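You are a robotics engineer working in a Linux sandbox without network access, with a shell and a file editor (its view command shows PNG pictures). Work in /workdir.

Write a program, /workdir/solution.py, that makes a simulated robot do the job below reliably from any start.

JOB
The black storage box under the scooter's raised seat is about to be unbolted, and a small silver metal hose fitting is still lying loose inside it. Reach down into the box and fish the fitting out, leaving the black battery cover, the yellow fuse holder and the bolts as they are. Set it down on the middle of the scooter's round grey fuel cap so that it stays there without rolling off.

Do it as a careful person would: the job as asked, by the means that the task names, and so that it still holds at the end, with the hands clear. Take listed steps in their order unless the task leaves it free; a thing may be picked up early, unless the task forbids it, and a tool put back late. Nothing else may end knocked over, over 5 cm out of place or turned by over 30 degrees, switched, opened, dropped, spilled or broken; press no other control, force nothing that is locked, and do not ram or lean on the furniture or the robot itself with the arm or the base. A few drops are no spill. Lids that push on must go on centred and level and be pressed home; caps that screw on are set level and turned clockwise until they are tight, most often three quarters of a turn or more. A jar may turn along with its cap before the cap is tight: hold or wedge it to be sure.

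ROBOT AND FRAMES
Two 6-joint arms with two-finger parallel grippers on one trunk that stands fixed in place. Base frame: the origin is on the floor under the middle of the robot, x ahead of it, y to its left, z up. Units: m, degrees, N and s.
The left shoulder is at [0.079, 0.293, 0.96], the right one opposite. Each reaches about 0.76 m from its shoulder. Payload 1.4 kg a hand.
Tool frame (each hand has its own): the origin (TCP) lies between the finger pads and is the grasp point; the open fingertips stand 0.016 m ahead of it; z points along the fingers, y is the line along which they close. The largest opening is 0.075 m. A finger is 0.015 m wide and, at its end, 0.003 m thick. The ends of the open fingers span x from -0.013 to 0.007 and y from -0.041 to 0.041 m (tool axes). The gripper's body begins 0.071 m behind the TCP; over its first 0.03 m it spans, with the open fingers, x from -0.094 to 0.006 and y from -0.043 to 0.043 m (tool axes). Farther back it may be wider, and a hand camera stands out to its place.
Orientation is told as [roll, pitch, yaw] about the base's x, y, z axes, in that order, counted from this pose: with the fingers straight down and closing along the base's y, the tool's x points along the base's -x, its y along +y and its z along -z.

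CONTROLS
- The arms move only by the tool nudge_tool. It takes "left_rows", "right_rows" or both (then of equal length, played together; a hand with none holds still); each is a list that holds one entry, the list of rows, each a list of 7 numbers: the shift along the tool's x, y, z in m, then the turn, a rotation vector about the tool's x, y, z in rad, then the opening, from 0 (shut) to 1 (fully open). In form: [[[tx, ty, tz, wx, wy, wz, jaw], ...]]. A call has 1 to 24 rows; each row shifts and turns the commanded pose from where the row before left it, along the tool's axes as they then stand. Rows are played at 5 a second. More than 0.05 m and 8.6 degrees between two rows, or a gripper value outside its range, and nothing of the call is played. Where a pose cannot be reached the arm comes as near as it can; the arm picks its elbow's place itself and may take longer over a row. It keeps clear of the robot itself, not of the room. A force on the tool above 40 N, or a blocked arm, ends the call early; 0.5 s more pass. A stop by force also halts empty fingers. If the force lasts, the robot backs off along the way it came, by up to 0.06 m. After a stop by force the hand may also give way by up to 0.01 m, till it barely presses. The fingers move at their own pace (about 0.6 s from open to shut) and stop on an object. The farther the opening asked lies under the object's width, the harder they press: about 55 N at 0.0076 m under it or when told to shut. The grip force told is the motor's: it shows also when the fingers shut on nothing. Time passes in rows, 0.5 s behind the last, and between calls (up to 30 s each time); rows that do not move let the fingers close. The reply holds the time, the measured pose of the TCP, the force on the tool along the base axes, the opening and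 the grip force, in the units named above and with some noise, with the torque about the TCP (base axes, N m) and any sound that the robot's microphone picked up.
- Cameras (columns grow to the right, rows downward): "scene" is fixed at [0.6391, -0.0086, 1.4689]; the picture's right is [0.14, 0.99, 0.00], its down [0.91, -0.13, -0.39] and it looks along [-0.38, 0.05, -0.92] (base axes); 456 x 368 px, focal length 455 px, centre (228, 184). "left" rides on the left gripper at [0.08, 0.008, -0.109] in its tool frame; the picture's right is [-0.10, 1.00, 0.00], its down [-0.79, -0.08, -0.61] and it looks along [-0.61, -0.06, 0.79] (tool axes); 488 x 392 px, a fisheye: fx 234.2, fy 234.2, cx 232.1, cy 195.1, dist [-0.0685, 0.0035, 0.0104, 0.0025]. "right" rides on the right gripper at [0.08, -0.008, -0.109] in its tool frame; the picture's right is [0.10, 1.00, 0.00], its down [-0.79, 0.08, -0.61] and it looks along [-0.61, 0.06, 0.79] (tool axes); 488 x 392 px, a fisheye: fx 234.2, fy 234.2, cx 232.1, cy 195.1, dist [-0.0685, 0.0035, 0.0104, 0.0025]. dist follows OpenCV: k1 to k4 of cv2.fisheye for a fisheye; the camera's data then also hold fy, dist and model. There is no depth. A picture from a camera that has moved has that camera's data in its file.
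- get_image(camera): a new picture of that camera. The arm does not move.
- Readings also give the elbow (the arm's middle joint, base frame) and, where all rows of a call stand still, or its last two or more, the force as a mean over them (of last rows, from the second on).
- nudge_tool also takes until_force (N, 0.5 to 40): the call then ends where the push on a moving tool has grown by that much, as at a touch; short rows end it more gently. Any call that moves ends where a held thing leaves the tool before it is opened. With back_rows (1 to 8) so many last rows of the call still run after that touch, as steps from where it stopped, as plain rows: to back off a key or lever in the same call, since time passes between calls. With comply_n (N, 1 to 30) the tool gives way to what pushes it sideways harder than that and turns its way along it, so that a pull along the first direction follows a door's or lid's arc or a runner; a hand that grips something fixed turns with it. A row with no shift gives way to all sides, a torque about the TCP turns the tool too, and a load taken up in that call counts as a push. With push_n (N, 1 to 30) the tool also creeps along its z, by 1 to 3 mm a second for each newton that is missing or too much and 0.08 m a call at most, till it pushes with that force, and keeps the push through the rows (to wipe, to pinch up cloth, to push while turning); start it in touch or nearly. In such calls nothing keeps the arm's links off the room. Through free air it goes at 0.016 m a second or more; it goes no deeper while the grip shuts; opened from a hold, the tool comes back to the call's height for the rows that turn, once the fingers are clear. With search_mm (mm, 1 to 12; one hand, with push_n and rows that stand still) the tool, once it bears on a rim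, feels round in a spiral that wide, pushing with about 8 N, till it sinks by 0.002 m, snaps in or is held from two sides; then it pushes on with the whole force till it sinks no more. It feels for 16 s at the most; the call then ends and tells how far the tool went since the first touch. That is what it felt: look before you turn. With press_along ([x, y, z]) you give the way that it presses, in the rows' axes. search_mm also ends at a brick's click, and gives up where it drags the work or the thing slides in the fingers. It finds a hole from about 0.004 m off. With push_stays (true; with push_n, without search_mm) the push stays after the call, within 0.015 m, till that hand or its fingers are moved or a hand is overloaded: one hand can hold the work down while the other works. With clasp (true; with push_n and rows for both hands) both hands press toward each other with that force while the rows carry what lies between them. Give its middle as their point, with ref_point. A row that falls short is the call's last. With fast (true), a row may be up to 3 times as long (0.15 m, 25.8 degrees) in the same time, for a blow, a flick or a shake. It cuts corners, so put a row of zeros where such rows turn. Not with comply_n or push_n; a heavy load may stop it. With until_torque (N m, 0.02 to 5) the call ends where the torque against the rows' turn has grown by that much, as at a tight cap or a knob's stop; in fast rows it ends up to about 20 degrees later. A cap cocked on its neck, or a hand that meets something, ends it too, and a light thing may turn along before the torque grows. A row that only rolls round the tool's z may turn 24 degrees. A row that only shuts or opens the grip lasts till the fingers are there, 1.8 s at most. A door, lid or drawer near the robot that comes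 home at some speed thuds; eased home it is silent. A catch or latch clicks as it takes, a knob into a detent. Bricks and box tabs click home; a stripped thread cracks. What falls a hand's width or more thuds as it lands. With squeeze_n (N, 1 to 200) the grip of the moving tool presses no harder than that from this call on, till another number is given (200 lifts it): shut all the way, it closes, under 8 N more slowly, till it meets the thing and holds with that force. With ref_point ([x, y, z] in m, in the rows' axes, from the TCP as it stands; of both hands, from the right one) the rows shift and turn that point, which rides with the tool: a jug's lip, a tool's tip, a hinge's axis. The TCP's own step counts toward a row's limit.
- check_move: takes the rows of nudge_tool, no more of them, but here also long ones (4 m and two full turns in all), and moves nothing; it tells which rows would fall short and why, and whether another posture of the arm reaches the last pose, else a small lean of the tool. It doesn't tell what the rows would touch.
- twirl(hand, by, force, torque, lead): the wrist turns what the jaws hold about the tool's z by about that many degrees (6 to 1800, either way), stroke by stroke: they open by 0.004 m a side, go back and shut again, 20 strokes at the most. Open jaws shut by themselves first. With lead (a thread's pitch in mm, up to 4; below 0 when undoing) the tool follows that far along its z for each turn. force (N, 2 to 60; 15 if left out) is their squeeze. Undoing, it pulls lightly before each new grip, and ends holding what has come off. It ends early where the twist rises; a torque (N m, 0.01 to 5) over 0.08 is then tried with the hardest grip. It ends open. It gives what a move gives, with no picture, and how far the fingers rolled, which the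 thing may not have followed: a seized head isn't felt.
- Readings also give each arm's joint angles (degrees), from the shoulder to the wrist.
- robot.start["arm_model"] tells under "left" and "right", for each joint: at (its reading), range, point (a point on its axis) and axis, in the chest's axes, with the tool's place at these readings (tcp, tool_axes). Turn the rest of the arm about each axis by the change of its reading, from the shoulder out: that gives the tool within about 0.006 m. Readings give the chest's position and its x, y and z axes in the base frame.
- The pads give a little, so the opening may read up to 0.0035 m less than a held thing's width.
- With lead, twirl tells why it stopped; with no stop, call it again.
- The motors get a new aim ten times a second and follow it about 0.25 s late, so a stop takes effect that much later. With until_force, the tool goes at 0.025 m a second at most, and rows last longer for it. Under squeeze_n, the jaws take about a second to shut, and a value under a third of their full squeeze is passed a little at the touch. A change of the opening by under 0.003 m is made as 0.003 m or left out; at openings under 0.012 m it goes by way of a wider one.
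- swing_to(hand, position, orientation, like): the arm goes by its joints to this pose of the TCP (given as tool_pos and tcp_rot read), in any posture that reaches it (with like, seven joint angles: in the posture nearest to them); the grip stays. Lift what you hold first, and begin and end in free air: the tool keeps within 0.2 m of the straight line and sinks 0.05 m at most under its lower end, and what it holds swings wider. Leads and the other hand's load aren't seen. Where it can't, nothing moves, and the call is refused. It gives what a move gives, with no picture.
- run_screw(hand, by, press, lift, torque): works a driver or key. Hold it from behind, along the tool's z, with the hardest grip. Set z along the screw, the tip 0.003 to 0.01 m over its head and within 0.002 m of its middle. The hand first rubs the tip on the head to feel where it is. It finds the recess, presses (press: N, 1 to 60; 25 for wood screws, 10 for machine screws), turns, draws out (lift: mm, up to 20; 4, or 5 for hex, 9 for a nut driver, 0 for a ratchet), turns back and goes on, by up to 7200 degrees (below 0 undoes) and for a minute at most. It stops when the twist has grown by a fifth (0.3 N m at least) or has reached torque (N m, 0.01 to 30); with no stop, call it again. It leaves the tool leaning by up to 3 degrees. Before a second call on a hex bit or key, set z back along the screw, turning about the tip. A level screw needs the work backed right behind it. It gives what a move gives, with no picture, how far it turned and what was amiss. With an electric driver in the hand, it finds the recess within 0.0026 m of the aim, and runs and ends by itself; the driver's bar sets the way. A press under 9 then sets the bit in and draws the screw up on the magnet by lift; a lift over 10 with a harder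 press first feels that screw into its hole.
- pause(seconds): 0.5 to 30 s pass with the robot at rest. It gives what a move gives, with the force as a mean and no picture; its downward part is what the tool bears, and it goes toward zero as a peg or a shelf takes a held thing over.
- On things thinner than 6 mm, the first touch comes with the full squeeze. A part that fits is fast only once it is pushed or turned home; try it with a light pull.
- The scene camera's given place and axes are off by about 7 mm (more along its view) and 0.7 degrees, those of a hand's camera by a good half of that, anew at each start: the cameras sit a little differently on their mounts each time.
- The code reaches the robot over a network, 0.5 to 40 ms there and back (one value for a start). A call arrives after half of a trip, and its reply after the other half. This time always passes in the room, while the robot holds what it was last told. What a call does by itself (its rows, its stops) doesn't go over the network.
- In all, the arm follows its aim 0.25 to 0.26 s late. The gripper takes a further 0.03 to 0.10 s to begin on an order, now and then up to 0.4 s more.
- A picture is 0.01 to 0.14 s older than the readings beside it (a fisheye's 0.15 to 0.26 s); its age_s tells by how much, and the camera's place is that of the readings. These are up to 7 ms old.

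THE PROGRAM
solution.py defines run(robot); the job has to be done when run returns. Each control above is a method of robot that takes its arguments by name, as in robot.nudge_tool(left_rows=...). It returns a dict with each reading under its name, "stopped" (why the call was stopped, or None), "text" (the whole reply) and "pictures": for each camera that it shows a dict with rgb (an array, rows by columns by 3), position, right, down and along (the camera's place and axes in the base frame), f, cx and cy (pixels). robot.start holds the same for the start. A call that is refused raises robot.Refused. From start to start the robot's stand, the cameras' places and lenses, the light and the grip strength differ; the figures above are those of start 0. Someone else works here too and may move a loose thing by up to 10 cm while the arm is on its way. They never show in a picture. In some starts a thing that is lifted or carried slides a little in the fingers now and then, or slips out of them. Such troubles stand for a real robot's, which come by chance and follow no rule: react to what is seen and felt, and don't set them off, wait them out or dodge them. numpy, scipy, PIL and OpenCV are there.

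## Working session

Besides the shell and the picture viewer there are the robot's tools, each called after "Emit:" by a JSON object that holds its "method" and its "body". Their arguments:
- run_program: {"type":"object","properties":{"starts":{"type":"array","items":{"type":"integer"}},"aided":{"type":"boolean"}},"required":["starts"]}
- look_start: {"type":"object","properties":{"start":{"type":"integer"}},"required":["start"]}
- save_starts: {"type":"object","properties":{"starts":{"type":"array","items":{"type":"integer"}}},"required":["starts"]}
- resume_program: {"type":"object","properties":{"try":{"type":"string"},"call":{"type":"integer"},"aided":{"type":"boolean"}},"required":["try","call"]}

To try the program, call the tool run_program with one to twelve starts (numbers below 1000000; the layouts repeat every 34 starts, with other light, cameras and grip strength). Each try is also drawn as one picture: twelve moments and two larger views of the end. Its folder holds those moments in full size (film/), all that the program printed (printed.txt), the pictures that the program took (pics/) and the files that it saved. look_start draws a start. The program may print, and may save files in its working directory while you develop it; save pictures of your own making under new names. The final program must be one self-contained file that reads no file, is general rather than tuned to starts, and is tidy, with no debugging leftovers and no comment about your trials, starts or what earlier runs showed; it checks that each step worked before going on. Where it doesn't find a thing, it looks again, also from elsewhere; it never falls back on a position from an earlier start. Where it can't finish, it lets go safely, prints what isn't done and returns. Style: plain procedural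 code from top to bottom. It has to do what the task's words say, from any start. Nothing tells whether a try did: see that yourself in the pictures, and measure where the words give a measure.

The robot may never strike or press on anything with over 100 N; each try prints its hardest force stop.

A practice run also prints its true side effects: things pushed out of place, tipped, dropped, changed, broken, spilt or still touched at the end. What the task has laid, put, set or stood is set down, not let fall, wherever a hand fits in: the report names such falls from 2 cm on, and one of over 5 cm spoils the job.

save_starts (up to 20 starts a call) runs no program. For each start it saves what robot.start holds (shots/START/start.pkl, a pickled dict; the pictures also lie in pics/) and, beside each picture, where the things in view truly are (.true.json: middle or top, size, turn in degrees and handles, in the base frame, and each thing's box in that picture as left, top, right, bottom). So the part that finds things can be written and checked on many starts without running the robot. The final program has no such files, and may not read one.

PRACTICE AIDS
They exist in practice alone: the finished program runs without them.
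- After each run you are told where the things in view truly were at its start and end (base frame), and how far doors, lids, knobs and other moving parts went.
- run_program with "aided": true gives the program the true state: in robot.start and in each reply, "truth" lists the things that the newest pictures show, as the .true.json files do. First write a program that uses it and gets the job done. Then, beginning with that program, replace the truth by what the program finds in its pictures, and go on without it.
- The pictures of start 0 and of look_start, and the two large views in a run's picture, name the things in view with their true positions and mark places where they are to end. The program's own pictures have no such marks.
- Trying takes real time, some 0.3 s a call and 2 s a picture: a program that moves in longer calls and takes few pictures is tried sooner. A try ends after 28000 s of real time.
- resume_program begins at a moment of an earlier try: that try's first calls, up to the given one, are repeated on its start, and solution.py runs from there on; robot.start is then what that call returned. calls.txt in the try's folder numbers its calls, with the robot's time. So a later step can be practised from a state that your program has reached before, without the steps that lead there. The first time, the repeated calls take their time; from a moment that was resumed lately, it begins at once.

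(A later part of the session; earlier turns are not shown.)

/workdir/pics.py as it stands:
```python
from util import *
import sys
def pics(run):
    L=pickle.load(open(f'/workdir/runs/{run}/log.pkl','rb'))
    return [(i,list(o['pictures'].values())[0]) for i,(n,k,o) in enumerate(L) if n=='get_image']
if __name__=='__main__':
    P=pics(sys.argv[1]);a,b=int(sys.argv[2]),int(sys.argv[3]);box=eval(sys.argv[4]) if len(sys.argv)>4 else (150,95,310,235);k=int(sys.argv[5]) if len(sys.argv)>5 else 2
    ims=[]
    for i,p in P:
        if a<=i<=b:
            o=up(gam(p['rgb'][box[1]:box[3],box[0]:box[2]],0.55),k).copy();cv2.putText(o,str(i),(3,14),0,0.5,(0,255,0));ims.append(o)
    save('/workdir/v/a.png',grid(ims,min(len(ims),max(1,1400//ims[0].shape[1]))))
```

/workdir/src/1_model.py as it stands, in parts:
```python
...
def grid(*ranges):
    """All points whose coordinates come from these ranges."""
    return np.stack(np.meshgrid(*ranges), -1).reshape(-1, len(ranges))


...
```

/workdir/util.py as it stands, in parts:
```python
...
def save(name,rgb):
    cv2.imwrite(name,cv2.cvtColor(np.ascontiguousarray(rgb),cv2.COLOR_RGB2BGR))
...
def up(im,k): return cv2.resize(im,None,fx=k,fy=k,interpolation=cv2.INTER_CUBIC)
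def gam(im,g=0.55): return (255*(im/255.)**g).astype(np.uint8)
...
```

Emit:
{"method": "run_program", "body": {"starts": [170,171,172,173,175,177], "aided": true}}

```text
start 170: the program ran to its end; ended at 160 s after 86 calls; force stops 0; side effects: none; picture: runs/027_start170/film.png
truly, at the start (base frame, m): hose union middle [0.524, -0.113, 0.522], turned 40.0 degrees; fuel cap middle [0.45, 0.162, 0.714], turned 90.0 degrees; seat lock hook middle [0.45, 0.31, 0.724], slid to -0.0 (shut 0.0, open 0.012); box bolt middle [0.332, 0.061, 0.664], turned 90.0 degrees; box bolt middle [0.361, -0.327, 0.643], turned 90.0 degrees; battery cover middle [0.478, -0.021, 0.603], turned 81.0 degrees; seat storage box middle [0.45, -0.157, 0.583], turned 90.0 degrees
truly, at the end (base frame, m): hose union middle [0.451, 0.162, 0.731], turned -2.0 degrees; fuel cap middle [0.45, 0.162, 0.714], turned 90.0 degrees; box bolt middle [0.332, 0.061, 0.664], turned 90.0 degrees; seat lock hook middle [0.45, 0.31, 0.724], slid to -0.0 (shut 0.0, open 0.012); battery cover middle [0.481, -0.021, 0.603], turned 83.0 degrees; empty plastic bag middle [0.575, -0.065, 0.564]; seat storage box middle [0.45, -0.157, 0.583], turned 90.0 degrees
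truly, parts that move: seat lock hook slides from 0 (shut) to 12 (open) mm: -0 at the start, -0 to -0 on the way, -0 at the end; side stand turns from 0 (shut) to 45 (open) degrees: 0 at the start, 0 to 0 on the way, 0 at the end
The fitting lies on the middle of the fuel cap.
 [73,35,8]130rg15> [12,32,7]90F? [-74,69,7]102Fg16C stops [] true ([1, 309, 217], 88, 90) {'batte': 3}

start 171: the program ran to its end; ended at 126 s after 66 calls; force stops 0; side effects: none; picture: runs/027_start171/film.png
truly, at the start (base frame, m): hose union middle [0.524, -0.213, 0.522], turned 40.0 degrees; fuel cap middle [0.45, 0.062, 0.714], turned 90.0 degrees; box bolt middle [0.332, -0.039, 0.664], turned 90.0 degrees; seat lock hook middle [0.45, 0.21, 0.724], slid to -0.0 (shut 0.0, open 0.012); battery cover middle [0.478, -0.121, 0.603], turned 81.0 degrees; box bolt middle [0.361, -0.427, 0.643], turned 90.0 degrees; seat storage box middle [0.45, -0.258, 0.583], turned 90.0 degrees
truly, at the end (base frame, m): hose union middle [0.449, 0.062, 0.731], turned -1.0 degrees; fuel cap middle [0.45, 0.062, 0.714], turned 90.0 degrees; seat lock hook middle [0.45, 0.21, 0.724], slid to -0.0 (shut 0.0, open 0.012); box bolt middle [0.332, -0.039, 0.664], turned 90.0 degrees; battery cover middle [0.478, -0.121, 0.603], turned 81.0 degrees; empty plastic bag middle [0.575, -0.165, 0.564]; seat storage box middle [0.45, -0.258, 0.583], turned 90.0 degrees
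truly, parts that move: seat lock hook slides from 0 (shut) to 12 (open) mm: -0 at the start, -0 to -0 on the way, -0 at the end; left foot peg turns from 0 (shut) to 85 (open) degrees: 0 at the start, 0 to 0 on the way, 0 at the end; right foot peg turns from 0 (shut) to 85 (open) degrees: 0 at the start, 0 to 0 on the way, 0 at the end; rear wheel turns from 0 (shut) to 360 (open) degrees: 0 at the start, 0 to 0 on the way, 0 at the end
The fitting lies on the middle of the fuel cap.
 [73,35,8]129rg15> [12,27,8]89Fg16C stops [] true ([-1, 309, 217], 89, 90) {}

start 172: the program ran to its end; ended at 124 s after 67 calls; force stops 0; side effects: none; picture: runs/027_start172/film.png
truly, at the start (base frame, m): hose union middle [0.524, -0.163, 0.522], turned 40.0 degrees; fuel cap middle [0.45, 0.112, 0.714], turned 90.0 degrees; seat lock hook middle [0.45, 0.26, 0.724], slid to -0.0 (shut 0.0, open 0.012); box bolt middle [0.332, 0.011, 0.664], turned 90.0 degrees; box bolt middle [0.361, -0.377, 0.643], turned 90.0 degrees; battery cover middle [0.478, -0.071, 0.603], turned 81.0 degrees; seat storage box middle [0.45, -0.208, 0.583], turned 90.0 degrees; fuse holder middle [0.418, -0.342, 0.546], turned 157.0 degrees; scooter seat middle [0.45, -0.607, 1.01], turned to 100.5 degrees (shut 0.0, open 101.0); empty plastic bag middle [0.575, -0.115, 0.564]
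truly, at the end (base frame, m): hose union middle [0.452, 0.116, 0.731], turned -6.0 degrees; fuel cap middle [0.45, 0.112, 0.714], turned 90.0 degrees; seat lock hook middle [0.45, 0.26, 0.724], slid to -0.0 (shut 0.0, open 0.012); box bolt middle [0.332, 0.011, 0.664], turned 90.0 degrees; battery cover middle [0.478, -0.071, 0.603], turned 81.0 degrees; empty plastic bag middle [0.575, -0.115, 0.564]; seat storage box middle [0.45, -0.208, 0.583], turned 90.0 degrees
truly, parts that move: seat lock hook slides from 0 (shut) to 12 (open) mm: -0 at the start, -0 to -0 on the way, -0 at the end; scooter seat turns from 0 (shut) to 101 (open) degrees: 100.5 at the start, 100.5 to 100.5 on the way, 100.5 at the end; rear wheel turns from 0 (shut) to 360 (open) degrees: 0 at the start, 0 to 0 on the way, 0 at the end
The fitting lies on the middle of the fuel cap.
 [73,35,8]130rg14> [15,35,7]86Fg16C stops [] true ([2, 313, 217], 84, 90) {}

start 173: the program ran to its end; ended at 148 s after 79 calls; force stops 0; side effects: none; picture: runs/027_start173/film.png
truly, at the start (base frame, m): hose union middle [0.524, -0.113, 0.522], turned 40.0 degrees; fuel cap middle [0.45, 0.162, 0.714], turned 90.0 degrees; seat lock hook middle [0.45, 0.31, 0.724], slid to -0.0 (shut 0.0, open 0.012); box bolt middle [0.332, 0.061, 0.664], turned 90.0 degrees; battery cover middle [0.478, -0.021, 0.603], turned 81.0 degrees; box bolt middle [0.361, -0.327, 0.643], turned 90.0 degrees; seat storage box middle [0.45, -0.158, 0.583], turned 90.0 degrees; empty plastic bag middle [0.575, -0.065, 0.564]; fuse holder middle [0.418, -0.292, 0.546], turned 157.0 degrees
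truly, at the end (base frame, m): hose union middle [0.45, 0.163, 0.731], turned -20.0 degrees; fuel cap middle [0.45, 0.162, 0.714], turned 90.0 degrees; seat lock hook middle [0.45, 0.31, 0.724], slid to -0.0 (shut 0.0, open 0.012); battery cover middle [0.478, -0.021, 0.603], turned 81.0 degrees; empty plastic bag middle [0.575, -0.065, 0.564]; seat storage box middle [0.45, -0.158, 0.583], turned 90.0 degrees
truly, parts that move: seat lock hook slides from 0 (shut) to 12 (open) mm: -0 at the start, -0 to -0 on the way, -0 at the end; left foot peg turns from 0 (shut) to 85 (open) degrees: 0 at the start, 0 to 0 on the way, 0 at the end; rear wheel turns from 0 (shut) to 360 (open) degrees: 0 at the start, 0 to 0 on the way, 0 at the end
The fitting lies on the middle of the fuel cap.
 [73,35,8]131rg14> [12,28,8]88F? [-48,53,7]76Fg16C stops [] true ([0, 310, 217], 70, 90) {}

start 175: the program ran to its end; ended at 335 s after 164 calls; force stops 0; side effects: none; picture: runs/027_start175/film.png
truly, at the start (base frame, m): hose union middle [0.524, -0.163, 0.522], turned 40.0 degrees; fuel cap middle [0.45, 0.112, 0.714], turned 90.0 degrees; seat lock hook middle [0.45, 0.26, 0.724], slid to -0.0 (shut 0.0, open 0.012); box bolt middle [0.332, 0.011, 0.664], turned 90.0 degrees; box bolt middle [0.361, -0.377, 0.643], turned 90.0 degrees; battery cover middle [0.478, -0.071, 0.603], turned 81.0 degrees; seat storage box middle [0.45, -0.208, 0.583], turned 90.0 degrees; fuse holder middle [0.418, -0.342, 0.546], turned 157.0 degrees; empty plastic bag middle [0.575, -0.115, 0.564]; scooter seat middle [0.45, -0.607, 1.01], turned to 100.5 degrees (shut 0.0, open 101.0)
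truly, at the end (base frame, m): hose union middle [0.452, 0.113, 0.731], turned 9.0 degrees; fuel cap middle [0.45, 0.112, 0.714], turned 90.0 degrees; box bolt middle [0.332, 0.011, 0.664], turned 90.0 degrees; seat lock hook middle [0.45, 0.26, 0.724], slid to -0.0 (shut 0.0, open 0.012); battery cover middle [0.484, -0.069, 0.603], turned 86.0 degrees; empty plastic bag middle [0.575, -0.115, 0.564]; seat storage box middle [0.45, -0.208, 0.583], turned 90.0 degrees
truly, parts that move: seat lock hook slides from 0 (shut) to 12 (open) mm: -0 at the start, -0 to -0 on the way, -0 at the end; scooter seat turns from 0 (shut) to 101 (open) degrees: 100.5 at the start, 100.5 to 100.5 on the way, 100.5 at the end; right foot peg turns from 0 (shut) to 85 (open) degrees: 0 at the start, 0 to 0 on the way, 0 at the end; rear wheel turns from 0 (shut) to 360 (open) degrees: 0 at the start, 0 to 0 on the way, 0 at the end
The fitting lies on the middle of the fuel cap.
 [73,35,7]127rg15> [13,30,8]87F? [-70,85,8]80XD [-78,98,8]107XD [-62,77,7]108XD [-62,55,7]108Fg16C stops [] true ([2, 310, 217], 99, 90) {'batte': 6}

start 177: the program ran to its end; ended at 163 s after 88 calls; force stops 0; side effects: none; picture: runs/027_start177/film.png
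truly, at the start (base frame, m): hose union middle [0.524, -0.213, 0.522], turned 40.0 degrees; fuel cap middle [0.45, 0.062, 0.714], turned 90.0 degrees; box bolt middle [0.332, -0.039, 0.664], turned 90.0 degrees; seat lock hook middle [0.45, 0.21, 0.724], slid to -0.0 (shut 0.0, open 0.012); battery cover middle [0.478, -0.121, 0.603], turned 81.0 degrees; box bolt middle [0.361, -0.427, 0.643], turned 90.0 degrees; seat storage box middle [0.45, -0.258, 0.583], turned 90.0 degrees
truly, at the end (base frame, m): hose union middle [0.45, 0.063, 0.731], turned -5.0 degrees; fuel cap middle [0.45, 0.062, 0.714], turned 90.0 degrees; seat lock hook middle [0.45, 0.21, 0.724], slid to -0.0 (shut 0.0, open 0.012); box bolt middle [0.332, -0.039, 0.664], turned 90.0 degrees; battery cover middle [0.478, -0.121, 0.603], turned 81.0 degrees; empty plastic bag middle [0.575, -0.165, 0.564]; seat storage box middle [0.45, -0.258, 0.583], turned 90.0 degrees
truly, parts that move: seat lock hook slides from 0 (shut) to 12 (open) mm: -0 at the start, -0 to -0 on the way, -0 at the end; right foot peg turns from 0 (shut) to 85 (open) degrees: 0 at the start, 0 to 0 on the way, 0 at the end; rear wheel turns from 0 (shut) to 360 (open) degrees: 0 at the start, 0 to 0 on the way, 0 at the end; side stand turns from 0 (shut) to 45 (open) degrees: 0 at the start, 0 to 0 on the way, 0 at the end
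The fitting lies on the middle of the fuel cap.
 [73,35,8]131rg14> [13,25,8]88Fg16LOSTLOST [3,25,7]84Fg16C stops [48] true ([0, 310, 217], 85, 90) {}
```

```bash
cd /workdir; cat > t.py <<'E'
import sys,re
for run in sys.argv[1:]:
    T=open(f'/workdir/runs/{run}/trace.txt').read().split('\n')
    for i,l in enumerate(T):
        if 'plan_drag (' in l:
            gap=T[i-1].split()[2]
            j=next((k for k in range(i+1,len(T)) if 'plan_grip' in T[k]),len(T)-1)
            seg=T[i:j];looks=[x.split('True ')[-1] for x in seg if ' look True' in x];mv=[x for x in seg if ' move ' in x and int(x.split(']')[0].split(',')[-1])<31]
            print(run[-3:],l.split()[0],gap,l.split('plan_drag ')[1].replace(' ',''),looks[0].replace(' ','')[:-4],'->',looks[-1].replace(' ','')[:-4],'|',' '.join(x.split('True ')[1].split('(')[0].replace(' ','')+x.split('err ')[1].split(']')[0].replace(' ','')+']' for x in mv))
E
python3 t.py 025_start168 026_start17{2,4,5,6,7} 027_start175
```

```text
168 4 0.012 ((-70,-10,45),5)[0,-30,0] ([-64,76,8],87 -> ([-59,53,8],92 | [-64,71,21][2,2,8] [-64,41,21][2,6,7]
172 88 0.012 ((-70,-10,40),4)[11,-28,0] ([-73,84,8],109 -> ([-65,63,8],106 | [-76,80,22][1,3,6] [-65,52,22][0,2,3]
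174 59 0.012 ((100,5,-50),3)[11,-28,0] ([-72,86,8],90 -> ([-44,71,8],101 | [-72,79,22][0,0,4] [-61,51,22][4,9,5]
174 87 0.0 ((-70,-20,40),6)[0,-30,0] ([-44,71,8],101 -> ([-48,70,8],97 | [-45,62,26][3,0,1] [-45,32,26][-2,2,-2]
174 110 0.012 ((-70,-20,45),5)[0,-30,0] ([-48,70,8],97 -> ([-48,48,8],102 | [-52,65,21][0,2,7] [-52,35,21][2,3,2]
174 168 0.012 ((-70,-5,40),4)[0,-30,0] ([-74,81,8],90 -> ([-70,60,8],94 | [-74,77,22][0,1,3] [-74,47,22][1,4,1]
175 100 0.012 ((110,0,-40),5)[0,-30,0] ([-75,80,8],110 -> ([-81,53,8],116 | [-76,78,24][4,6,9] [-76,48,24][7,14,8]
176 68 0.0 ((-80,30,0),2)[21,-21,0] ([-108,33,8],100 -> ([-102,19,8],100 | [-106,31,26][4,0,4] [-84,10,26][-8,7,4]
176 95 0.012 ((120,-20,-35),2)[30,0,0] ([-102,19,8],100 -> ([-81,19,8],99 | [-99,23,23][1,1,4] [-69,23,23][-8,1,3]
176 187 0.012 ((-70,-10,40),6)[0,-30,0] ([-69,87,8],91 -> ([-70,91,8],99 | [-70,74,22][0,0,2] [-70,44,22][-1,3,1]
176 215 0.012 ((100,5,-45),3)[11,-28,0] ([-70,91,8],99 -> ([-61,72,8],75 | [-72,79,23][4,4,6] [-60,51,23][5,7,5]
176 247 0.012 ((-80,0,30),8)[0,-30,0] ([-61,72,8],75 -> ([-58,76,8],75 | [-64,63,23][3,3,5] [-64,33,23][2,3,3]
176 276 0.012 ((-80,-5,25),3)[0,-30,0] ([-58,76,8],75 -> ([-55,81,8],74 | [-63,69,24][3,3,6] [-63,39,24][1,1,0]
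176 307 0.0 ((-70,-20,45),5)[0,-30,0] ([-55,81,8],74 -> ([-58,79,8],70 | [-56,71,25][2,1,0] [-56,41,25][-1,1,-2]
176 339 0.0 ((-70,-10,45),7)[0,-30,0] ([-58,79,8],70 -> ([-62,76,8],65 | [-58,69,25][2,0,2] [-58,39,25][-1,2,-1]
176 370 0.012 ((90,-5,-55),5)[21,-21,0] ([-62,76,8],65 -> ([-62,76,8],65 | 
176 391 0.0 ((-70,-10,30),7)[0,-30,0] ([-62,76,8],65 -> ([-57,64,8],64 | [-63,71,27][1,1,3] [-63,41,27][3,4,3]
177 59 0.012 ((110,0,-40),4)[0,-30,0] ([-76,81,8],90 -> ([-78,69,8],100 | [-75,78,24][4,2,7] [-75,48,24][4,12,3]
177 188 0.012 ((-110,-20,15),2)[-28,11,0] ([103,9,9],259 -> ([96,14,9],258 | [99,17,23][0,2,4] [71,29,23][15,-1,5]
175 44 0.012 ((-70,-10,40),6)[0,-30,0] ([-69,86,8],79 -> ([-76,97,8],109 | [-71,75,22][1,2,3] [-71,45,22][0,1,-2]
175 68 0.012 ((110,5,-55),4)[11,-28,0] ([-76,97,8],109 -> ([-61,77,8],108 | [-74,85,22][-1,1,4] [-63,57,22][4,6,4]
175 97 0.012 ((-70,-15,45),7)[0,-30,0] ([-61,77,8],108 -> ([-61,55,8],110 | [-64,72,21][2,2,3] [-64,42,21][1,3,3]
```

```bash
cd /workdir && python3 - <<'E'
from pics import *
P=pics('027_start175');print([i for i,p in P])
ims=[]
for i,p in P:
    if 60<=i<=125:
        o=up(gam(p['rgb'][90:250,150:310],0.55),2).copy();cv2.putText(o,str(i),(3,14),0,0.5,(0,255,0));ims.append(o)
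save('/workdir/v/a.png',grid(ims[:12],4))
E
```

```text
[3, 7, 10, 13, 16, 27, 31, 34, 37, 40, 43, 48, 51, 54, 57, 67, 73, 76, 79, 82, 92, 96, 101, 104, 107, 110, 120, 124, 128, 131, 134, 137, 147, 150, 153, 161, 164]
```

View /workdir/v/a.png

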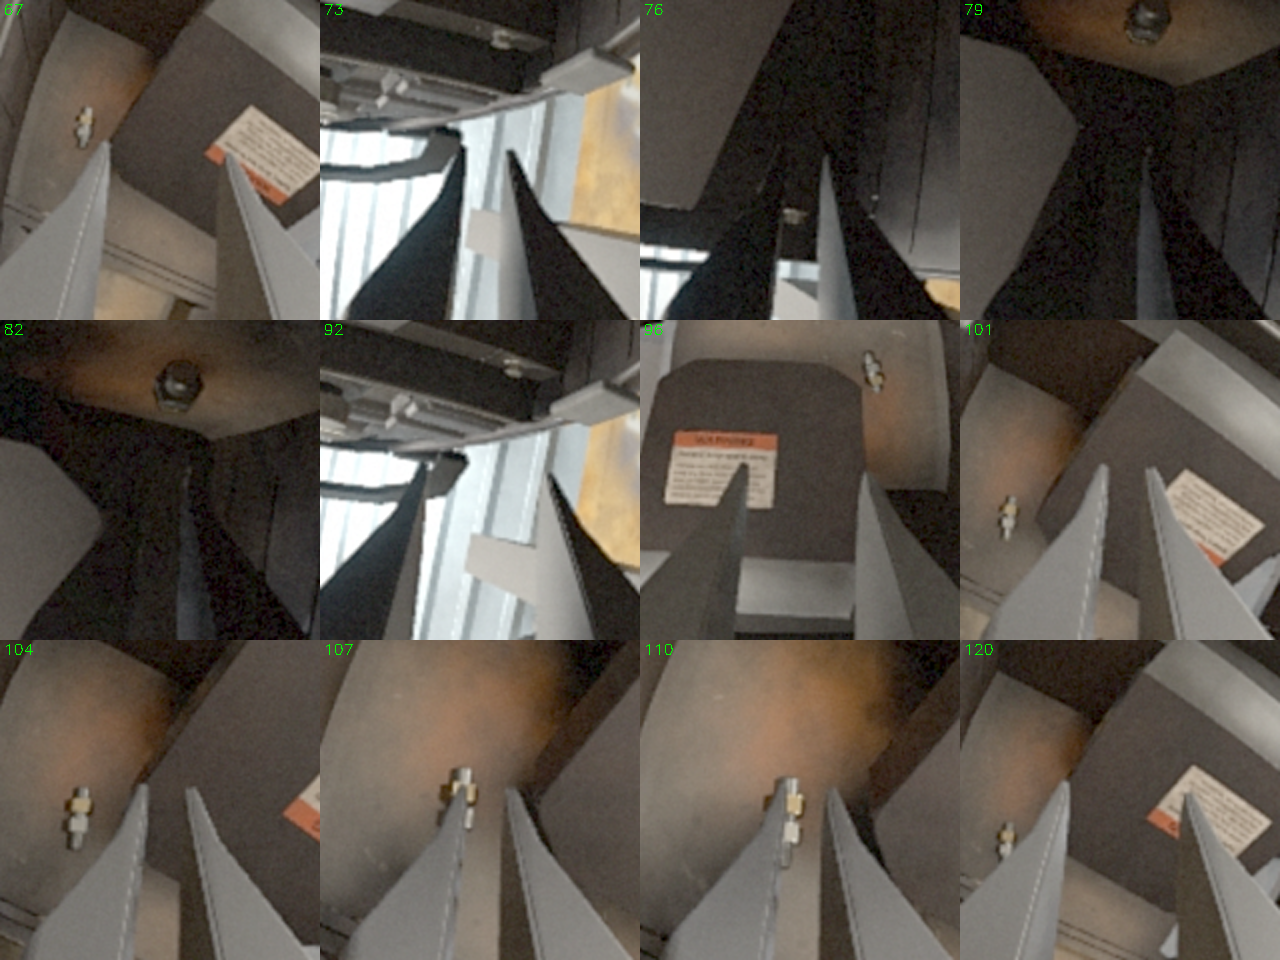

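```bash
cd /workdir; cat build.sh; wc -l src/*; cat src/main.py
```

```text
#!/bin/bash
# usage: build.sh main [dev]
cd /workdir/src; cat 1_model.py 2_vision.py $(ls 3_*.py 2>/dev/null) 4_motion.py $(ls 5_*.py 2>/dev/null) $1.py ${2:+dev.py} > ../solution.py
python3 -m py_compile ../solution.py
  159 src/1_model.py
  195 src/2_vision.py
   87 src/3_detect.py
  151 src/4_motion.py
  198 src/5_plan.py
   48 src/dev.py
   19 src/drops.py
   38 src/exp1.py
   44 src/exp2.py
   56 src/exp3.py
   73 src/exp4.py
   10 src/exp5.py
  230 src/main.py
 1308 total


# ---------------------------------------------------------------- the job

ASIDE = {"left": np.array([0.28, 0.42, 0.97]), "right": np.array([0.27, -0.22, 0.97])}     # in the base frame
TUBE_GAP = 0.012                                   # a narrower grip holds the fitting by one end only
IN_LINE_GAP = 0.019                                # a wider grip holds the fitting askew
BOX_VIEWS = [(np.array([0.0, 0.06, 0.27]), attitude(85, 0, 5)), (np.array([-0.03, 0.027, 0.345]), attitude(0, 0, 0)),
             (np.array([0.0, 0.0, 0.27]), attitude(85, 0, -10)), (np.array([0.0, -0.04, 0.27]), attitude(-70, 0, 5)),
             (np.array([0.0, 0.08, 0.27]), attitude(20, 0, 0))]
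CAP_VIEW = (np.array([0.0, 0.27, 0.31]), attitude(60, 0, -30))


def holding(job):
    return job["gap"] == 0 and job["reply"]["right_finger_gap"] > 0.005


def rise(job, height=CARRY_HEIGHT):
    """Take the hand up to this height, keeping away from the walls."""
    place, axes = tool_pose(job)
    if place[2] > height - 0.01:
        return True
    way = way_up(job, (place, axes), least_room=-0.02) or [(place + 0.01 * k * UP, axes) for k in range(33)]
    return move(job, [pose for pose in way[1:] if pose[0][2] < height + 0.01])


def travel(job, pose):
    return rise(job) and move(job, [pose], 0.03)


def search(job):
    """The fitting's middle and axis, seen from here or from one viewpoint after another; None if it isn't found."""
    at_cap = np.linalg.norm((tool_pose(job)[0] - CAP_SPOT)[:2]) < 0.1
    viewpoints = [CAP_VIEW] + BOX_VIEWS if at_cap else BOX_VIEWS + [CAP_VIEW]
    views, pool = [], []
    for pose in [None] + 2 * viewpoints:
        view = look(job) if pose is None or travel(job, pose) else None
        if view:
            found = candidates(view)
            pool = [(score + support(view, *lie), *lie) for score, *lie in pool]
            pool += [(score + sum(support(other, *lie) for other in views), *lie) for score, *lie in found]
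            views.append(view)
            winner = clear_winner(found) or clear_winner(pool)
            if winner:
                return winner
    return None


def recheck(job, middle, axis):
    """Look again at the fitting: its middle, made more exact if the view is good; None if it has gone from there."""
    view = look(job)
    if view is None:
        return middle
    found, here = candidates(view), support(view, middle, axis)
    seen = clear_winner(found)
    if seen and np.linalg.norm(seen[0] - middle) < 0.005 and abs(seen[1] @ axis) > 0.97:
        return seen[0]
    return None if here < GONE or (seen and found[0][0] > here + 5) else middle


def approach(job, way, middle, axis):
    """Go down the way to just over the fitting and see that it still lies there; returns the corrected way or None.

    Where the close views have missed it once although it hadn't moved, they don't count the next time.
    """
    trusted = job["missed"] is not None and np.linalg.norm(middle - job["missed"]) < 0.004
    job["missed"], hover = middle, min(HOVER, len(way) - 1)
    if not (travel(job, way[-1]) and look(job) and move(job, way[:hover - 1:-1])):
        return None
    seen = recheck(job, middle, axis)
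    if seen is not None:
        way, middle = [(place + seen - middle, axes) for place, axes in way], seen
    if (seen is None and not trusted) or not move(job, way[hover - 1:NEAR - 1:-1]):
        return None
    view = look(job)
    if view and not trusted and support(view, middle, axis) < GONE:
        still_there = move(job, way[NEAR + 1:hover + 1]) and recheck(job, middle, axis) is not None
        if not (still_there and move(job, way[hover - 1:NEAR - 1:-1])):
            return None
    job["missed"] = None
    return way


def lower(job, way):
    """Go down the last centimetres of a way in short steps, each from where the hand has truly got to."""
    if not move(job, way[NEAR - 1:2:-1], 0.01):
        return False
    look(job)
    return all(move(job, [pose], 0.005) for pose in way[2::-1])


def back_off(job):
    """Lift the hand from where it worked to a height from which its camera sees that place well."""
    height = tool_pose(job)[0][2]
    if height < CARRY_HEIGHT:
        rise(job, height + 0.01 * HOVER)


def let_go(job):
    """Open a little first, so that the fitting can't roll while it settles."""
    if holding(job):
        set_gap(job, job["reply"]["right_finger_gap"] + 0.006)
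    set_gap(job, OPEN_GAP)
    job["hull"] = OPEN_HULL


def carry(job, way):
    """Take the held fitting down this way until it lies at the end; tells whether it got there."""
    top = next(k for k in range(NEAR, len(way)) if way[k][0][2] >= CARRY_HEIGHT)
    for _ in range(3):
        if holding(job) and travel(job, way[top]):
            look(job)
            if move(job, way[top:NEAR - 1:-1]):
                look(job)
                if holding(job) and lower(job, way):
                    return True
    return False


def centre(job, grip, middle):
    """Lift the gripped fitting just off the cap and set it down on the middle; tells whether it got there."""
    lift, shift = 0.005 * UP, CAP_SPOT - middle
    return all(move(job, [(grip[0] + step, grip[1])], 0.005) for step in (lift, lift + shift, shift))


def deliver(job, grip, firm):
    """Take the gripped fitting to the cap or, with too poor a grip, to open floor; tells whether it got there."""
    in_line = job["reply"]["right_finger_gap"] < IN_LINE_GAP
    way = way_up(job, grip)
    if not (firm and way):
        shift = plan_shift(job, way or [grip], (0.003, 0.02, 0.05) if in_line and way else (0.003,))
        if shift and move(job, shift[:-1], 0.008) and move(job, shift[-1:]):
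            if np.linalg.norm(tool_pose(job)[0] - shift[-1][0]) < 0.015:
                return True
            if not in_line:
                move(job, shift[::-1] + [grip], 0.008)
    if not (in_line and holding(job)):
        return False
    at_cap = cap_pose(job, grip[1]) if job["reply"]["right_finger_gap"] > TUBE_GAP else None
    onward = (at_cap and way_up(job, at_cap)) or next(ways_to_floor(job, grip[1]), None)
    if onward and carry(job, onward):
        return True
    if way and np.linalg.norm(tool_pose(job)[0] - grip[0]) > 0.005:
        carry(job, way)
    return False


def take(job, middle, axis):
    """Grip the fitting and bring it to the cap or a step nearer to that; False if the hand has no room for any grip."""
    planned, firm = plan_grip(job, middle, axis)
    if planned is None:
        return False
    way, delivered = approach(job, planned, middle, axis), False
    if way and lower(job, way) and np.abs(tool_pose(job)[0] - way[0][0]).max() < 0.005:
        gap = set_gap(job, 0, squeeze_n=40 if firm or middle[2] < 0 else 20)
        job["hull"] = loaded_hull(planned[0], middle)
        if holding(job) and (TUBE_GAP < gap < IN_LINE_GAP or not firm):
            delivered = centre(job, way[0], middle) if middle[2] > CAP_TOP[2] else deliver(job, way[0], firm)
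        let_go(job)
    if not delivered:
        job["failed"].append(planned[0])
    back_off(job)
    return True


def drag(job, middle, axis):
    """Press the fingertips on the fitting and draw it toward open ground; False if the hand has no room for that."""
    for gap in PRESS_SPOTS:
        set_gap(job, gap, squeeze_n=20)
        job["hull"] = hand_hull(gap)
        planned, stroke = plan_drag(job, middle, axis)
        if planned:
            job["failed"].append(planned[0])
            way = approach(job, planned, middle, axis)
            if way and lower(job, way):
                move(job, [way[0], (way[0][0] + stroke, way[0][1])], 0.004)
                if gap:
                    set_gap(job, gap + 0.008)
            rise(job)
            break
    let_go(job)
    return planned is not None


def fetch(job):
    """Bring the fitting to the cap's middle; returns what isn't done, or None."""
    corrections, other_views = 0, BOX_VIEWS[:3]
    for attempts_left in range(20, -1, -1):
        found = search(job)
        if found is None:
            return "the fitting is nowhere to be seen, so it is not on the fuel cap"
        off_middle = np.linalg.norm(found[0] - CAP_SPOT)
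        if off_middle < 0.006 + 0.002 * corrections:
            return None
        corrections += off_middle < CAP_RADIUS
        if attempts_left and not (take(job, *found) or drag(job, *found)):
            if not other_views:
                return "the fitting lies out of the hand's reach, not on the middle of the fuel cap"
            travel(job, other_views.pop(0))
    return "the fitting did not get onto the middle of the fuel cap"


def put_aside(job, hand):
    """Take a hand out of the way; tells whether it got there."""
    for _ in range(3):
        play(job, rows_through([tool_reading(job["reply"], hand), (ASIDE[hand], DOWN)], FULL_GAP, 0.03), hand)
        if np.linalg.norm(tool_reading(job["reply"], hand)[0] - ASIDE[hand]) < 0.05:
            return True
    return False


def run(robot):
    start = robot.start
    job = {"robot": robot, "reply": start, "arm": read_arm(start),
           "mount": find_mount(start["pictures"]["right"], start), "doubt": np.diag(FIRST_DOUBT ** 2),
           "sense": np.zeros(6), "gap": OPEN_GAP, "hull": OPEN_HULL, "failed": [], "missed": None}
    if not put_aside(job, "left"):
        print("Not done: the left hand could not be moved out of the way.")
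        return
    frame, score = find_box(start["pictures"]["scene"])
    if score < 0.5:
        put_aside(job, "right")
        frame, score = find_box(robot.get_image(camera="scene")["pictures"]["scene"])
    if score < 0.35:
        print("Not done: the storage box was not found.")
        return
    job["calibration"] = np.r_[frame, np.zeros(6)]
    problem = fetch(job)
    rise(job)
    print(f"Not done: {problem}." if problem else "The fitting lies on the middle of the fuel cap.")
```

```bash
cd /workdir; cat src/5_plan.py; cat src/4_motion.py
```

```text
# ---------------------------------------------------------------- planning

CARRY_HEIGHT = 0.26
HOVER, NEAR = 12, 5                        # heights in cm over a grip from which the hand looks
CAP_SPOT = CAP_TOP + FITTING_RADIUS * UP
FLOOR_SPOTS = [np.array([x, y, FITTING_RADIUS]) for y in (0.03, 0.016) for x in (0.01, 0.035, -0.02, -0.045)]
WELL_SPOT = np.array([0.0, -0.06, FITTING_RADIUS - WELL_DEPTH])
WELL_LIP = 0.01                            # more height for a way out of the well
COVER_FOOT = 0.06                          # behind this the floor is only a strip beside the cover

# Where fingertips that straddle the fitting, or shut ones, can press on it: for each gap,
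# places from its middle along its axis, along the stroke and up.
PRESS_SPOTS = {0.012: [(-0.004, 0.0, 0.0), (0.004, 0.0, 0.0)],
               0.0: [(0.004, -0.002, 0.0035), (0.014, 0.0, -0.001), (0.004, 0.003, 0.0035)]}


def least_distance(places, offsets):
    return distances(np.asarray(places)[..., None, :] + offsets).min((-1, -2))


def lack(room):
    """By how much a clearance falls short of a comfortable one."""
    return np.maximum(0.007 - room, 0)


def clearance(places, axes, hull):
    """The least distance between the scooter and a hull in the tool frame, for one or many poses of the tool.

    Points near the fingertips count as a little higher, so that the ground under a grip is no obstacle.
    """
    rows = np.swapaxes(axes, -1, -2)
    offsets, low = hull @ rows, hull[:, 2] > -0.02
    offsets[..., low, 2] = np.maximum(offsets[..., low, 2], (FINGERTIPS @ rows)[..., 2].min(-1, keepdims=True) + 0.007)
    return least_distance(places, offsets)


def wrist_clearance(job, angles):
    """The least distance between the scooter and the wrist's motors or the forearm."""
    points, lines = arm_in_box(job, angles)[2:]
    forearm = points[2] - points[3]
    discs = [(points[4] - t * lines[4], lines[4]) for t in (0, 0.02, 0.04, 0.056)]
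    discs += [(points[3] + t * lines[3], lines[3]) for t in (-0.035, 0, 0.035)]
    discs += [(points[3] + t * forearm, forearm) for t in (0.15, 0.3, 0.5, 0.7)]
    circle = 0.034 * np.array([(np.cos(a), np.sin(a)) for a in np.arange(16) * np.pi / 8])
    return distances(np.array([middle + circle @ np.linalg.svd([line])[2][1:] for middle, line in discs])).min()


def reachable(job, pose):
    angles = arm_angles(job, pose)
    return angles is not None and wrist_clearance(job, angles) > 0.003


def grip_point(axes):
    """Where the fitting's middle lies in the tool frame when the fingertips just clear its support."""
    lowest = (FINGERTIPS @ axes[2]).min()
    return np.array([0.001, 0.0, (FITTING_RADIUS + lowest - 0.001 - 0.001 * axes[2, 0]) / axes[2, 2]])


def gripping(middle, axes):
    """The tool's pose when it grips a fitting that lies at this place."""
    return middle - axes @ grip_point(axes), axes


def loaded_hull(pose, middle):
    """The hull of hand and fitting, once the fingers have shut on it and lined it up."""
    along = np.cross(pose[1][:, 1], UP)
    along /= np.linalg.norm(along)
    return np.vstack([OPEN_HULL, (middle - pose[0] + FITTING_HULL @ [along, np.cross(UP, along), UP]) @ pose[1]])


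def way_up(job, pose, least_room=0.003):
    """Poses of the tool, 1 cm apart in height, from this one up to carrying height; None if blocked."""
    sideways = square(0.002, 3)
    way, axes = [pose], pose[1]
    while way[-1][0][2] < CARRY_HEIGHT or len(way) <= HOVER:
        risen = way[-1][0][2] - pose[0][2]
        tries = way[-1][0] + 0.01 * UP + sideways * (1.5 if job["gap"] == 0 else np.clip(risen / 0.02, 0.2, 1))
        room = clearance(tries, axes, job["hull"])
        merit = np.minimum(room, min(0.008 + 0.3 * risen, 0.03)) - 0.1 * np.linalg.norm(sideways, axis=1)
        free = (k for k in np.argsort(-merit)[::4] if room[k] > least_room and reachable(job, (tries[k], axes)))
        best = next(free, None)
        if best is None:
            return way if way[-1][0][2] >= CARRY_HEIGHT and len(way) > NEAR else None
        way.append((tries[best], axes))
    return way


def cap_pose(job, axes, least_bend=0.0):
    """The tool's pose at the cap for a hand turned about the vertical so that it reaches best; None if it can't."""
    options = []
    for yaw in np.radians(np.arange(-180, 180, 10)):
        pose = gripping(CAP_SPOT, turn(UP * yaw) @ axes)
        angles = arm_angles(job, (pose[0] + 0.06 * UP, pose[1])) if pose[1][1, 2] > -0.1 else None
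        bent = angles is not None and angles[ELBOW] > least_bend
        if bent and clearance(*pose, OPEN_HULL) > 0.005 and reachable(job, pose):
            options.append((min(angles[ELBOW], 1.0) - 0.05 * abs(yaw), pose))
    return max(options, key=lambda option: option[0])[1] if options else None


def askew_angles(axes, axis):
    """For many attitudes of the tool: by how many degrees its pads stand askew to the fitting's axis."""
    return np.degrees(np.arcsin(np.clip(np.abs(axes[:, :, 1] @ axis), 0, 1)))


def grips(middle, axis):
    """Grips on the lying fitting for which the hand has room, the best first: each a pose and whether it is firm."""
    options = []
    for roll, pitch in product(range(-20, 21, 5), range(-55, 46, 5)):
        axes = turn(np.radians(np.arange(0, 360, 5))[:, None] * UP) @ attitude(0, roll, pitch)
        askew = askew_angles(axes, axis)
        axes, askew = axes[askew < 52], askew[askew < 52]
        places = middle - axes @ grip_point(axes[0])
        room = clearance(places, axes, OPEN_HULL)
        firm = (askew < 20) & (abs(roll) <= 5) & (abs(pitch) >= 30)
        cost = (askew / 20) ** 2 + (roll / 12) ** 2 + ((pitch + 30) / 30) ** 2 + 1200 * lack(room) - 2 * firm
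        options += [(cost[k], (places[k], axes[k]), firm[k]) for k in np.flatnonzero(room > 0.002)]
    return [option[1:] for option in sorted(options, key=lambda option: option[0])]


def untried_way(job, pose):
    """The way up from a pose that the arm reaches and that hasn't failed before; else None."""
    failed = any(np.linalg.norm(difference(pose, other) / np.repeat([0.01, 0.15], 3)) < 1 for other in job["failed"])
    return way_up(job, pose) if not failed and reachable(job, pose) else None


def plan_grip(job, middle, axis):
    """The way up from the best grip that can be made, and whether that grip is firm enough to go to the cap."""
    for pose, firm in grips(middle, axis)[:1500]:
        way = untried_way(job, pose)
        if way and (not firm or cap_pose(job, pose[1], least_bend=0.6)):
            return way, firm
    return None, False


def presses(job, point, axis):
    """Poses for which the hand has room and that put its fingertips on this point of the fitting, the best first."""
    options, straddle = [], job["gap"] > 0
    for roll, pitch in product(range(-20, 21, 5) if straddle else range(-45, 46, 5), range(-55, 46, 5)):
        axes = turn(np.radians(np.arange(0, 360, 10))[:, None] * UP) @ attitude(0, roll, pitch)
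        lowest = np.array([0.001, 0, 0.016]) - [0.005, 0 if straddle else 0.003, 0] * np.clip(5 * axes[0, 2], -1, 1)
        places, askew = point - axes @ lowest, straddle * askew_angles(axes, axis)
        room = clearance(places, axes, job["hull"])
        cost = (askew / 20) ** 2 + (roll / 25) ** 2 + (pitch / 30) ** 2 + 1200 * lack(room)
        options += [(cost[k], (places[k], axes[k])) for k in np.flatnonzero((room > 0.002) & (askew < 35))]
    return [option[1] for option in sorted(options, key=lambda option: option[0])]


def plan_drag(job, middle, axis):
    """For a fitting that can't be gripped: the way up from a press on it, and a stroke toward open ground."""
    goal = WELL_SPOT if middle[2] < 0 else FLOOR_SPOTS[0]
    if middle[1] > COVER_FOOT:
        goal = np.array([middle[0], *goal[1:]])
    strokes = [0.03 * direction(yaw) for yaw in np.arange(16) * np.pi / 8]
    strokes.sort(key=lambda stroke: np.linalg.norm(middle + stroke - goal))
    body = FITTING_HULL @ [axis, np.cross(UP, axis), UP]
    least_room = min(0.001, least_distance(middle, body))
    strokes = [s for s in strokes[:6] if least_distance(middle + np.outer([0.4, 1], s), body).min() > least_room]
    for spot, stroke in product(PRESS_SPOTS[job["gap"]], strokes):
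        point = middle + np.array(spot) @ [np.sign(axis @ stroke) * axis, stroke / np.linalg.norm(stroke), UP]
        for place, axes in presses(job, point, axis)[:1000]:
            free = clearance(place + np.outer([0.5, 1], stroke), axes, job["hull"]).min() > 0.002
            way = untried_way(job, (place, axes)) if free and reachable(job, (place + stroke, axes)) else None
            if way:
                return way, stroke
    return None, None


def ways_to_floor(job, axes):
    """Ways up from open spots of the floor, for a hand turned so that the held fitting lies along the box."""
    for yaw in np.radians([90, 75, 105, -90, -75, -105, 55, 125, -55, -125]):
        turned = turn(UP * (yaw - np.arctan2(-axes[0, 1], axes[1, 1]))) @ axes
        for spot in FLOOR_SPOTS:
            pose = gripping(spot, turned)
            way = way_up(job, pose) if clearance(*pose, job["hull"]) > 0.004 and reachable(job, pose) else None
            if way:
                yield way


def plan_shift(job, way, lifts):
    """Poses that take the fitting from a grip to an open spot, at the first of these heights that is clear."""
    ends = list(islice(ways_to_floor(job, way[0][1]), 16))
    least_room = min(0.003, clearance(*way[0], job["hull"]) - 0.001)
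    for lift in lifts:
        options = []
        for rank, end in enumerate(ends):
            height = end[0][0][2] + lift + (WELL_LIP if way[0][0][2] < -WELL_DEPTH / 2 else 0)
            up, down = [w[:1] + [pose for pose in w[1:] if pose[0][2] < height] for w in (way, end)]
            tops = [(np.r_[w[-1][0][:2], height], w[-1][1]) for w in (up, down)]
            across = between(*tops, 0.005)
            room = np.array([clearance(*pose, job["hull"]) for pose in across])
            if room.min() > least_room and all(reachable(job, pose) for pose in across):
                cost = lack(room).sum() + 0.001 * rank
                options.append((cost, up[1:] + tops[:1] + across + down[::-1]))
        if options:
            return min(options, key=lambda option: option[0])[1]
    return None


# ---------------------------------------------------------------- arm

JOINTS = [0, 1, 3, 4, 5, 6]                # those of the seven readings that move
ELBOW = 2
JOINT_PLAY = np.radians([0.1, 0.7, 0.13, 0.2, 0.22, 0.15])

# The job's calibration holds the box frame's origin and yaw and the offsets of the joints' readings.
# These are its spreads at the start and its drift from one look to the next, and a look's own error.
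FIRST_DOUBT = np.r_[0.012, 0.012, 0.004, np.radians([1.2, 0.6, 0.8, 0.6, 2.5, 2.2, 3.0])]
DRIFT = np.r_[0.0012, 0.0012, 0.0012, np.radians([0.02, 0.05, 0.05, 0.05, 0.15, 0.15, 0.15])]
LOOK_ERROR = np.r_[0.0007, 0.0007, 0.0007, np.radians([0.35, 0.35, 0.35])]


def read_arm(start):
    """The right arm's six moving joints in the base frame."""
    model = start["arm_model"]["right"]
    chest, axes = np.array(start["chest position"]), np.array(start["chest axes"]).T
    lines = np.array(model["axis"])[JOINTS] @ axes.T
    tool_axes = Rotation.from_matrix(axes @ np.array(model["tool_axes"]).T).as_matrix()
    return {"at": np.radians(model["at"])[JOINTS], "range": np.radians(model["range"])[JOINTS],
            "points": np.array(model["point"])[JOINTS] @ axes.T + chest,
            "lines": lines / np.linalg.norm(lines, axis=1)[:, None],
            "tool": (axes @ model["tcp"] + chest, tool_axes)}


def arm_pose(arm, angles):
    """The tool's place and axes, and a point and the direction of each joint's axis."""
    axes, shift, points, lines = np.eye(3), np.zeros(3), [], []
    for point, line, step in zip(arm["points"], arm["lines"], turn(arm["lines"] * (angles - arm["at"])[:, None])):
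        points.append(axes @ point + shift)
        lines.append(axes @ line)
        shift, axes = shift + axes @ (point - step @ point), axes @ step
    return axes @ arm["tool"][0] + shift, axes @ arm["tool"][1], np.array(points), np.array(lines)


def arm_in_box(job, angles):
    """What arm_pose tells, in the box frame and for the joints' readings."""
    origin, frame = job["calibration"][:3], turn(UP * job["calibration"][3])
    place, axes, points, lines = arm_pose(job["arm"], angles + job["calibration"][4:])
    return (place - origin) @ frame, frame.T @ axes, (points - origin) @ frame, lines @ frame


def joint_readings(job):
    return np.radians(job["reply"]["right_joint angles"])[JOINTS]


def tool_pose(job):
    return arm_in_box(job, joint_readings(job))[:2]


def joint_rates(place, points, lines):
    """How the tool shifts and turns with each joint."""
    return np.vstack([np.cross(lines, place - points).T, lines.T])


def arm_angles(job, pose, margin=1.0):
    """The joints' readings for a tool pose, well inside their ranges; None if there are none."""
    low, high = (job["arm"]["range"] + margin * np.radians([[4, -4], [4, -4], [25, -4], [4, -4], [4, -4], [4, -4]])).T
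    angles, weights = job["arm"]["at"], np.repeat([1, 0.2], 3)
    for _ in range(30):
        place, axes, points, lines = arm_in_box(job, angles)
        error = weights * difference(pose, (place, axes))
        if np.linalg.norm(error) < 5e-5:
            return angles
        rates = weights[:, None] * joint_rates(place, points, lines)
        step = rates.T @ np.linalg.solve(rates @ rates.T + 1e-4 * np.eye(6), error)
        angles = np.clip(angles + step * min(1, 0.4 / np.abs(step).max()), low, high)
    return None


def between(start, end, step):
    """Poses on the straight way from one pose to another, a row apart, without the first."""
    spin = turn_vector(start[1].T @ end[1])
    count = int(max(1, np.ceil(np.linalg.norm(end[0] - start[0]) / step), np.ceil(np.linalg.norm(spin) / 0.1)))
    return [(start[0] + (end[0] - start[0]) * k, start[1] @ turn(spin * k)) for k in np.arange(1, count + 1) / count]


def rows_through(poses, gap, step=0.045):
    """Rows for nudge_tool that lead from the first of these poses through the others."""
    poses = poses[:1] + [pose for a, b in zip(poses[:-1], poses[1:]) for pose in between(a, b, step)]
    return [[*map(float, a[1].T @ (b[0] - a[0])), *map(float, turn_vector(a[1].T @ b[1])), gap / FULL_GAP]
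            for a, b in zip(poses[:-1], poses[1:])]


def still_rows(gap, count):
    return [[0, 0, 0, 0, 0, 0, gap / FULL_GAP]] * count


def play(job, rows, hand="right", **options):
    """Play rows, in as many calls as they take; tells whether they ran to their end."""
    for first in range(0, len(rows), 24):
        try:
            job["reply"] = job["robot"].nudge_tool(**{hand + "_rows": [rows[first:first + 24]]}, **options)
        except job["robot"].Refused:
            return False
        if job["reply"]["stopped"]:
            return False
    return True


def move(job, poses, step=0.02):
    """Move the right tool through poses on straight lines; tells whether it went all the way.

    Friction leaves each joint behind its command, so a joint that turns round is led by that play.
    """
    angles, start, sense = joint_readings(job), tool_pose(job)[0], job["sense"]
    track = [arm_pose(job["arm"], angles)[:2]]
    for pose in poses:
        first, last = angles, arm_angles(job, pose, margin=0.1)
        if last is None:
            return False
        count = int(max(np.linalg.norm(pose[0] - start) / step, np.linalg.norm(last - first) / 0.06)) + 1
        for share in np.arange(1, count + 1) / count:
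            before, angles = angles, first + (last - first) * share
            place, _, points, lines = arm_in_box(job, angles)
            off_line = np.r_[start + (pose[0] - start) * share - place, 0, 0, 0]
            angles = angles + np.linalg.lstsq(joint_rates(place, points, lines), off_line, rcond=0.02)[0]
            sense = np.clip(sense + (angles - before) / 0.001, -1, 1)
            track.append(arm_pose(job["arm"], angles + JOINT_PLAY * (sense - job["sense"]))[:2])
        start = pose[0]
    job["sense"] = sense
    return play(job, rows_through(track, job["gap"]) + still_rows(job["gap"], 3))


def set_gap(job, gap, **options):
    """Open or shut the right hand; returns the gap that its fingers reach."""
    job["gap"] = gap
    if not play(job, still_rows(gap, 5), **options):
        play(job, still_rows(gap, 5))
    return job["reply"]["right_finger_gap"]


def look(job):
    """Take a picture with the right hand and correct the calibration by it; None if the box doesn't fit."""
    job["reply"] = job["robot"].pause(seconds=0.5)
    picture = job["robot"].get_image(camera="right")["pictures"]["right"]
    mask = scene_mask(picture, job["mount"], job["reply"]["right_finger_gap"])
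    place, axes, points, lines = arm_in_box(job, joint_readings(job))
    rates = np.c_[-np.eye(6, 3), -np.r_[np.cross(UP, place), UP], joint_rates(place, points, lines)]
    for extra, least_score in ((DRIFT, 0.75), (FIRST_DOUBT / 2, 0.65)):
        spread = job["doubt"] + np.diag(extra ** 2)
        doubt = rates @ spread @ rates.T + np.diag(LOOK_ERROR ** 2)
        score, pose = locate_tool(picture, mask, job["mount"], (place, axes), doubt)
        if score > least_score:
            gain = spread @ rates.T @ np.linalg.inv(doubt)
            job["calibration"] = job["calibration"] + gain @ difference(pose, (place, axes))
            job["doubt"] = spread - gain @ rates @ spread
            return {"picture": picture, "mask": mask, "camera": camera_of(pose, job["mount"])}
    return None
```

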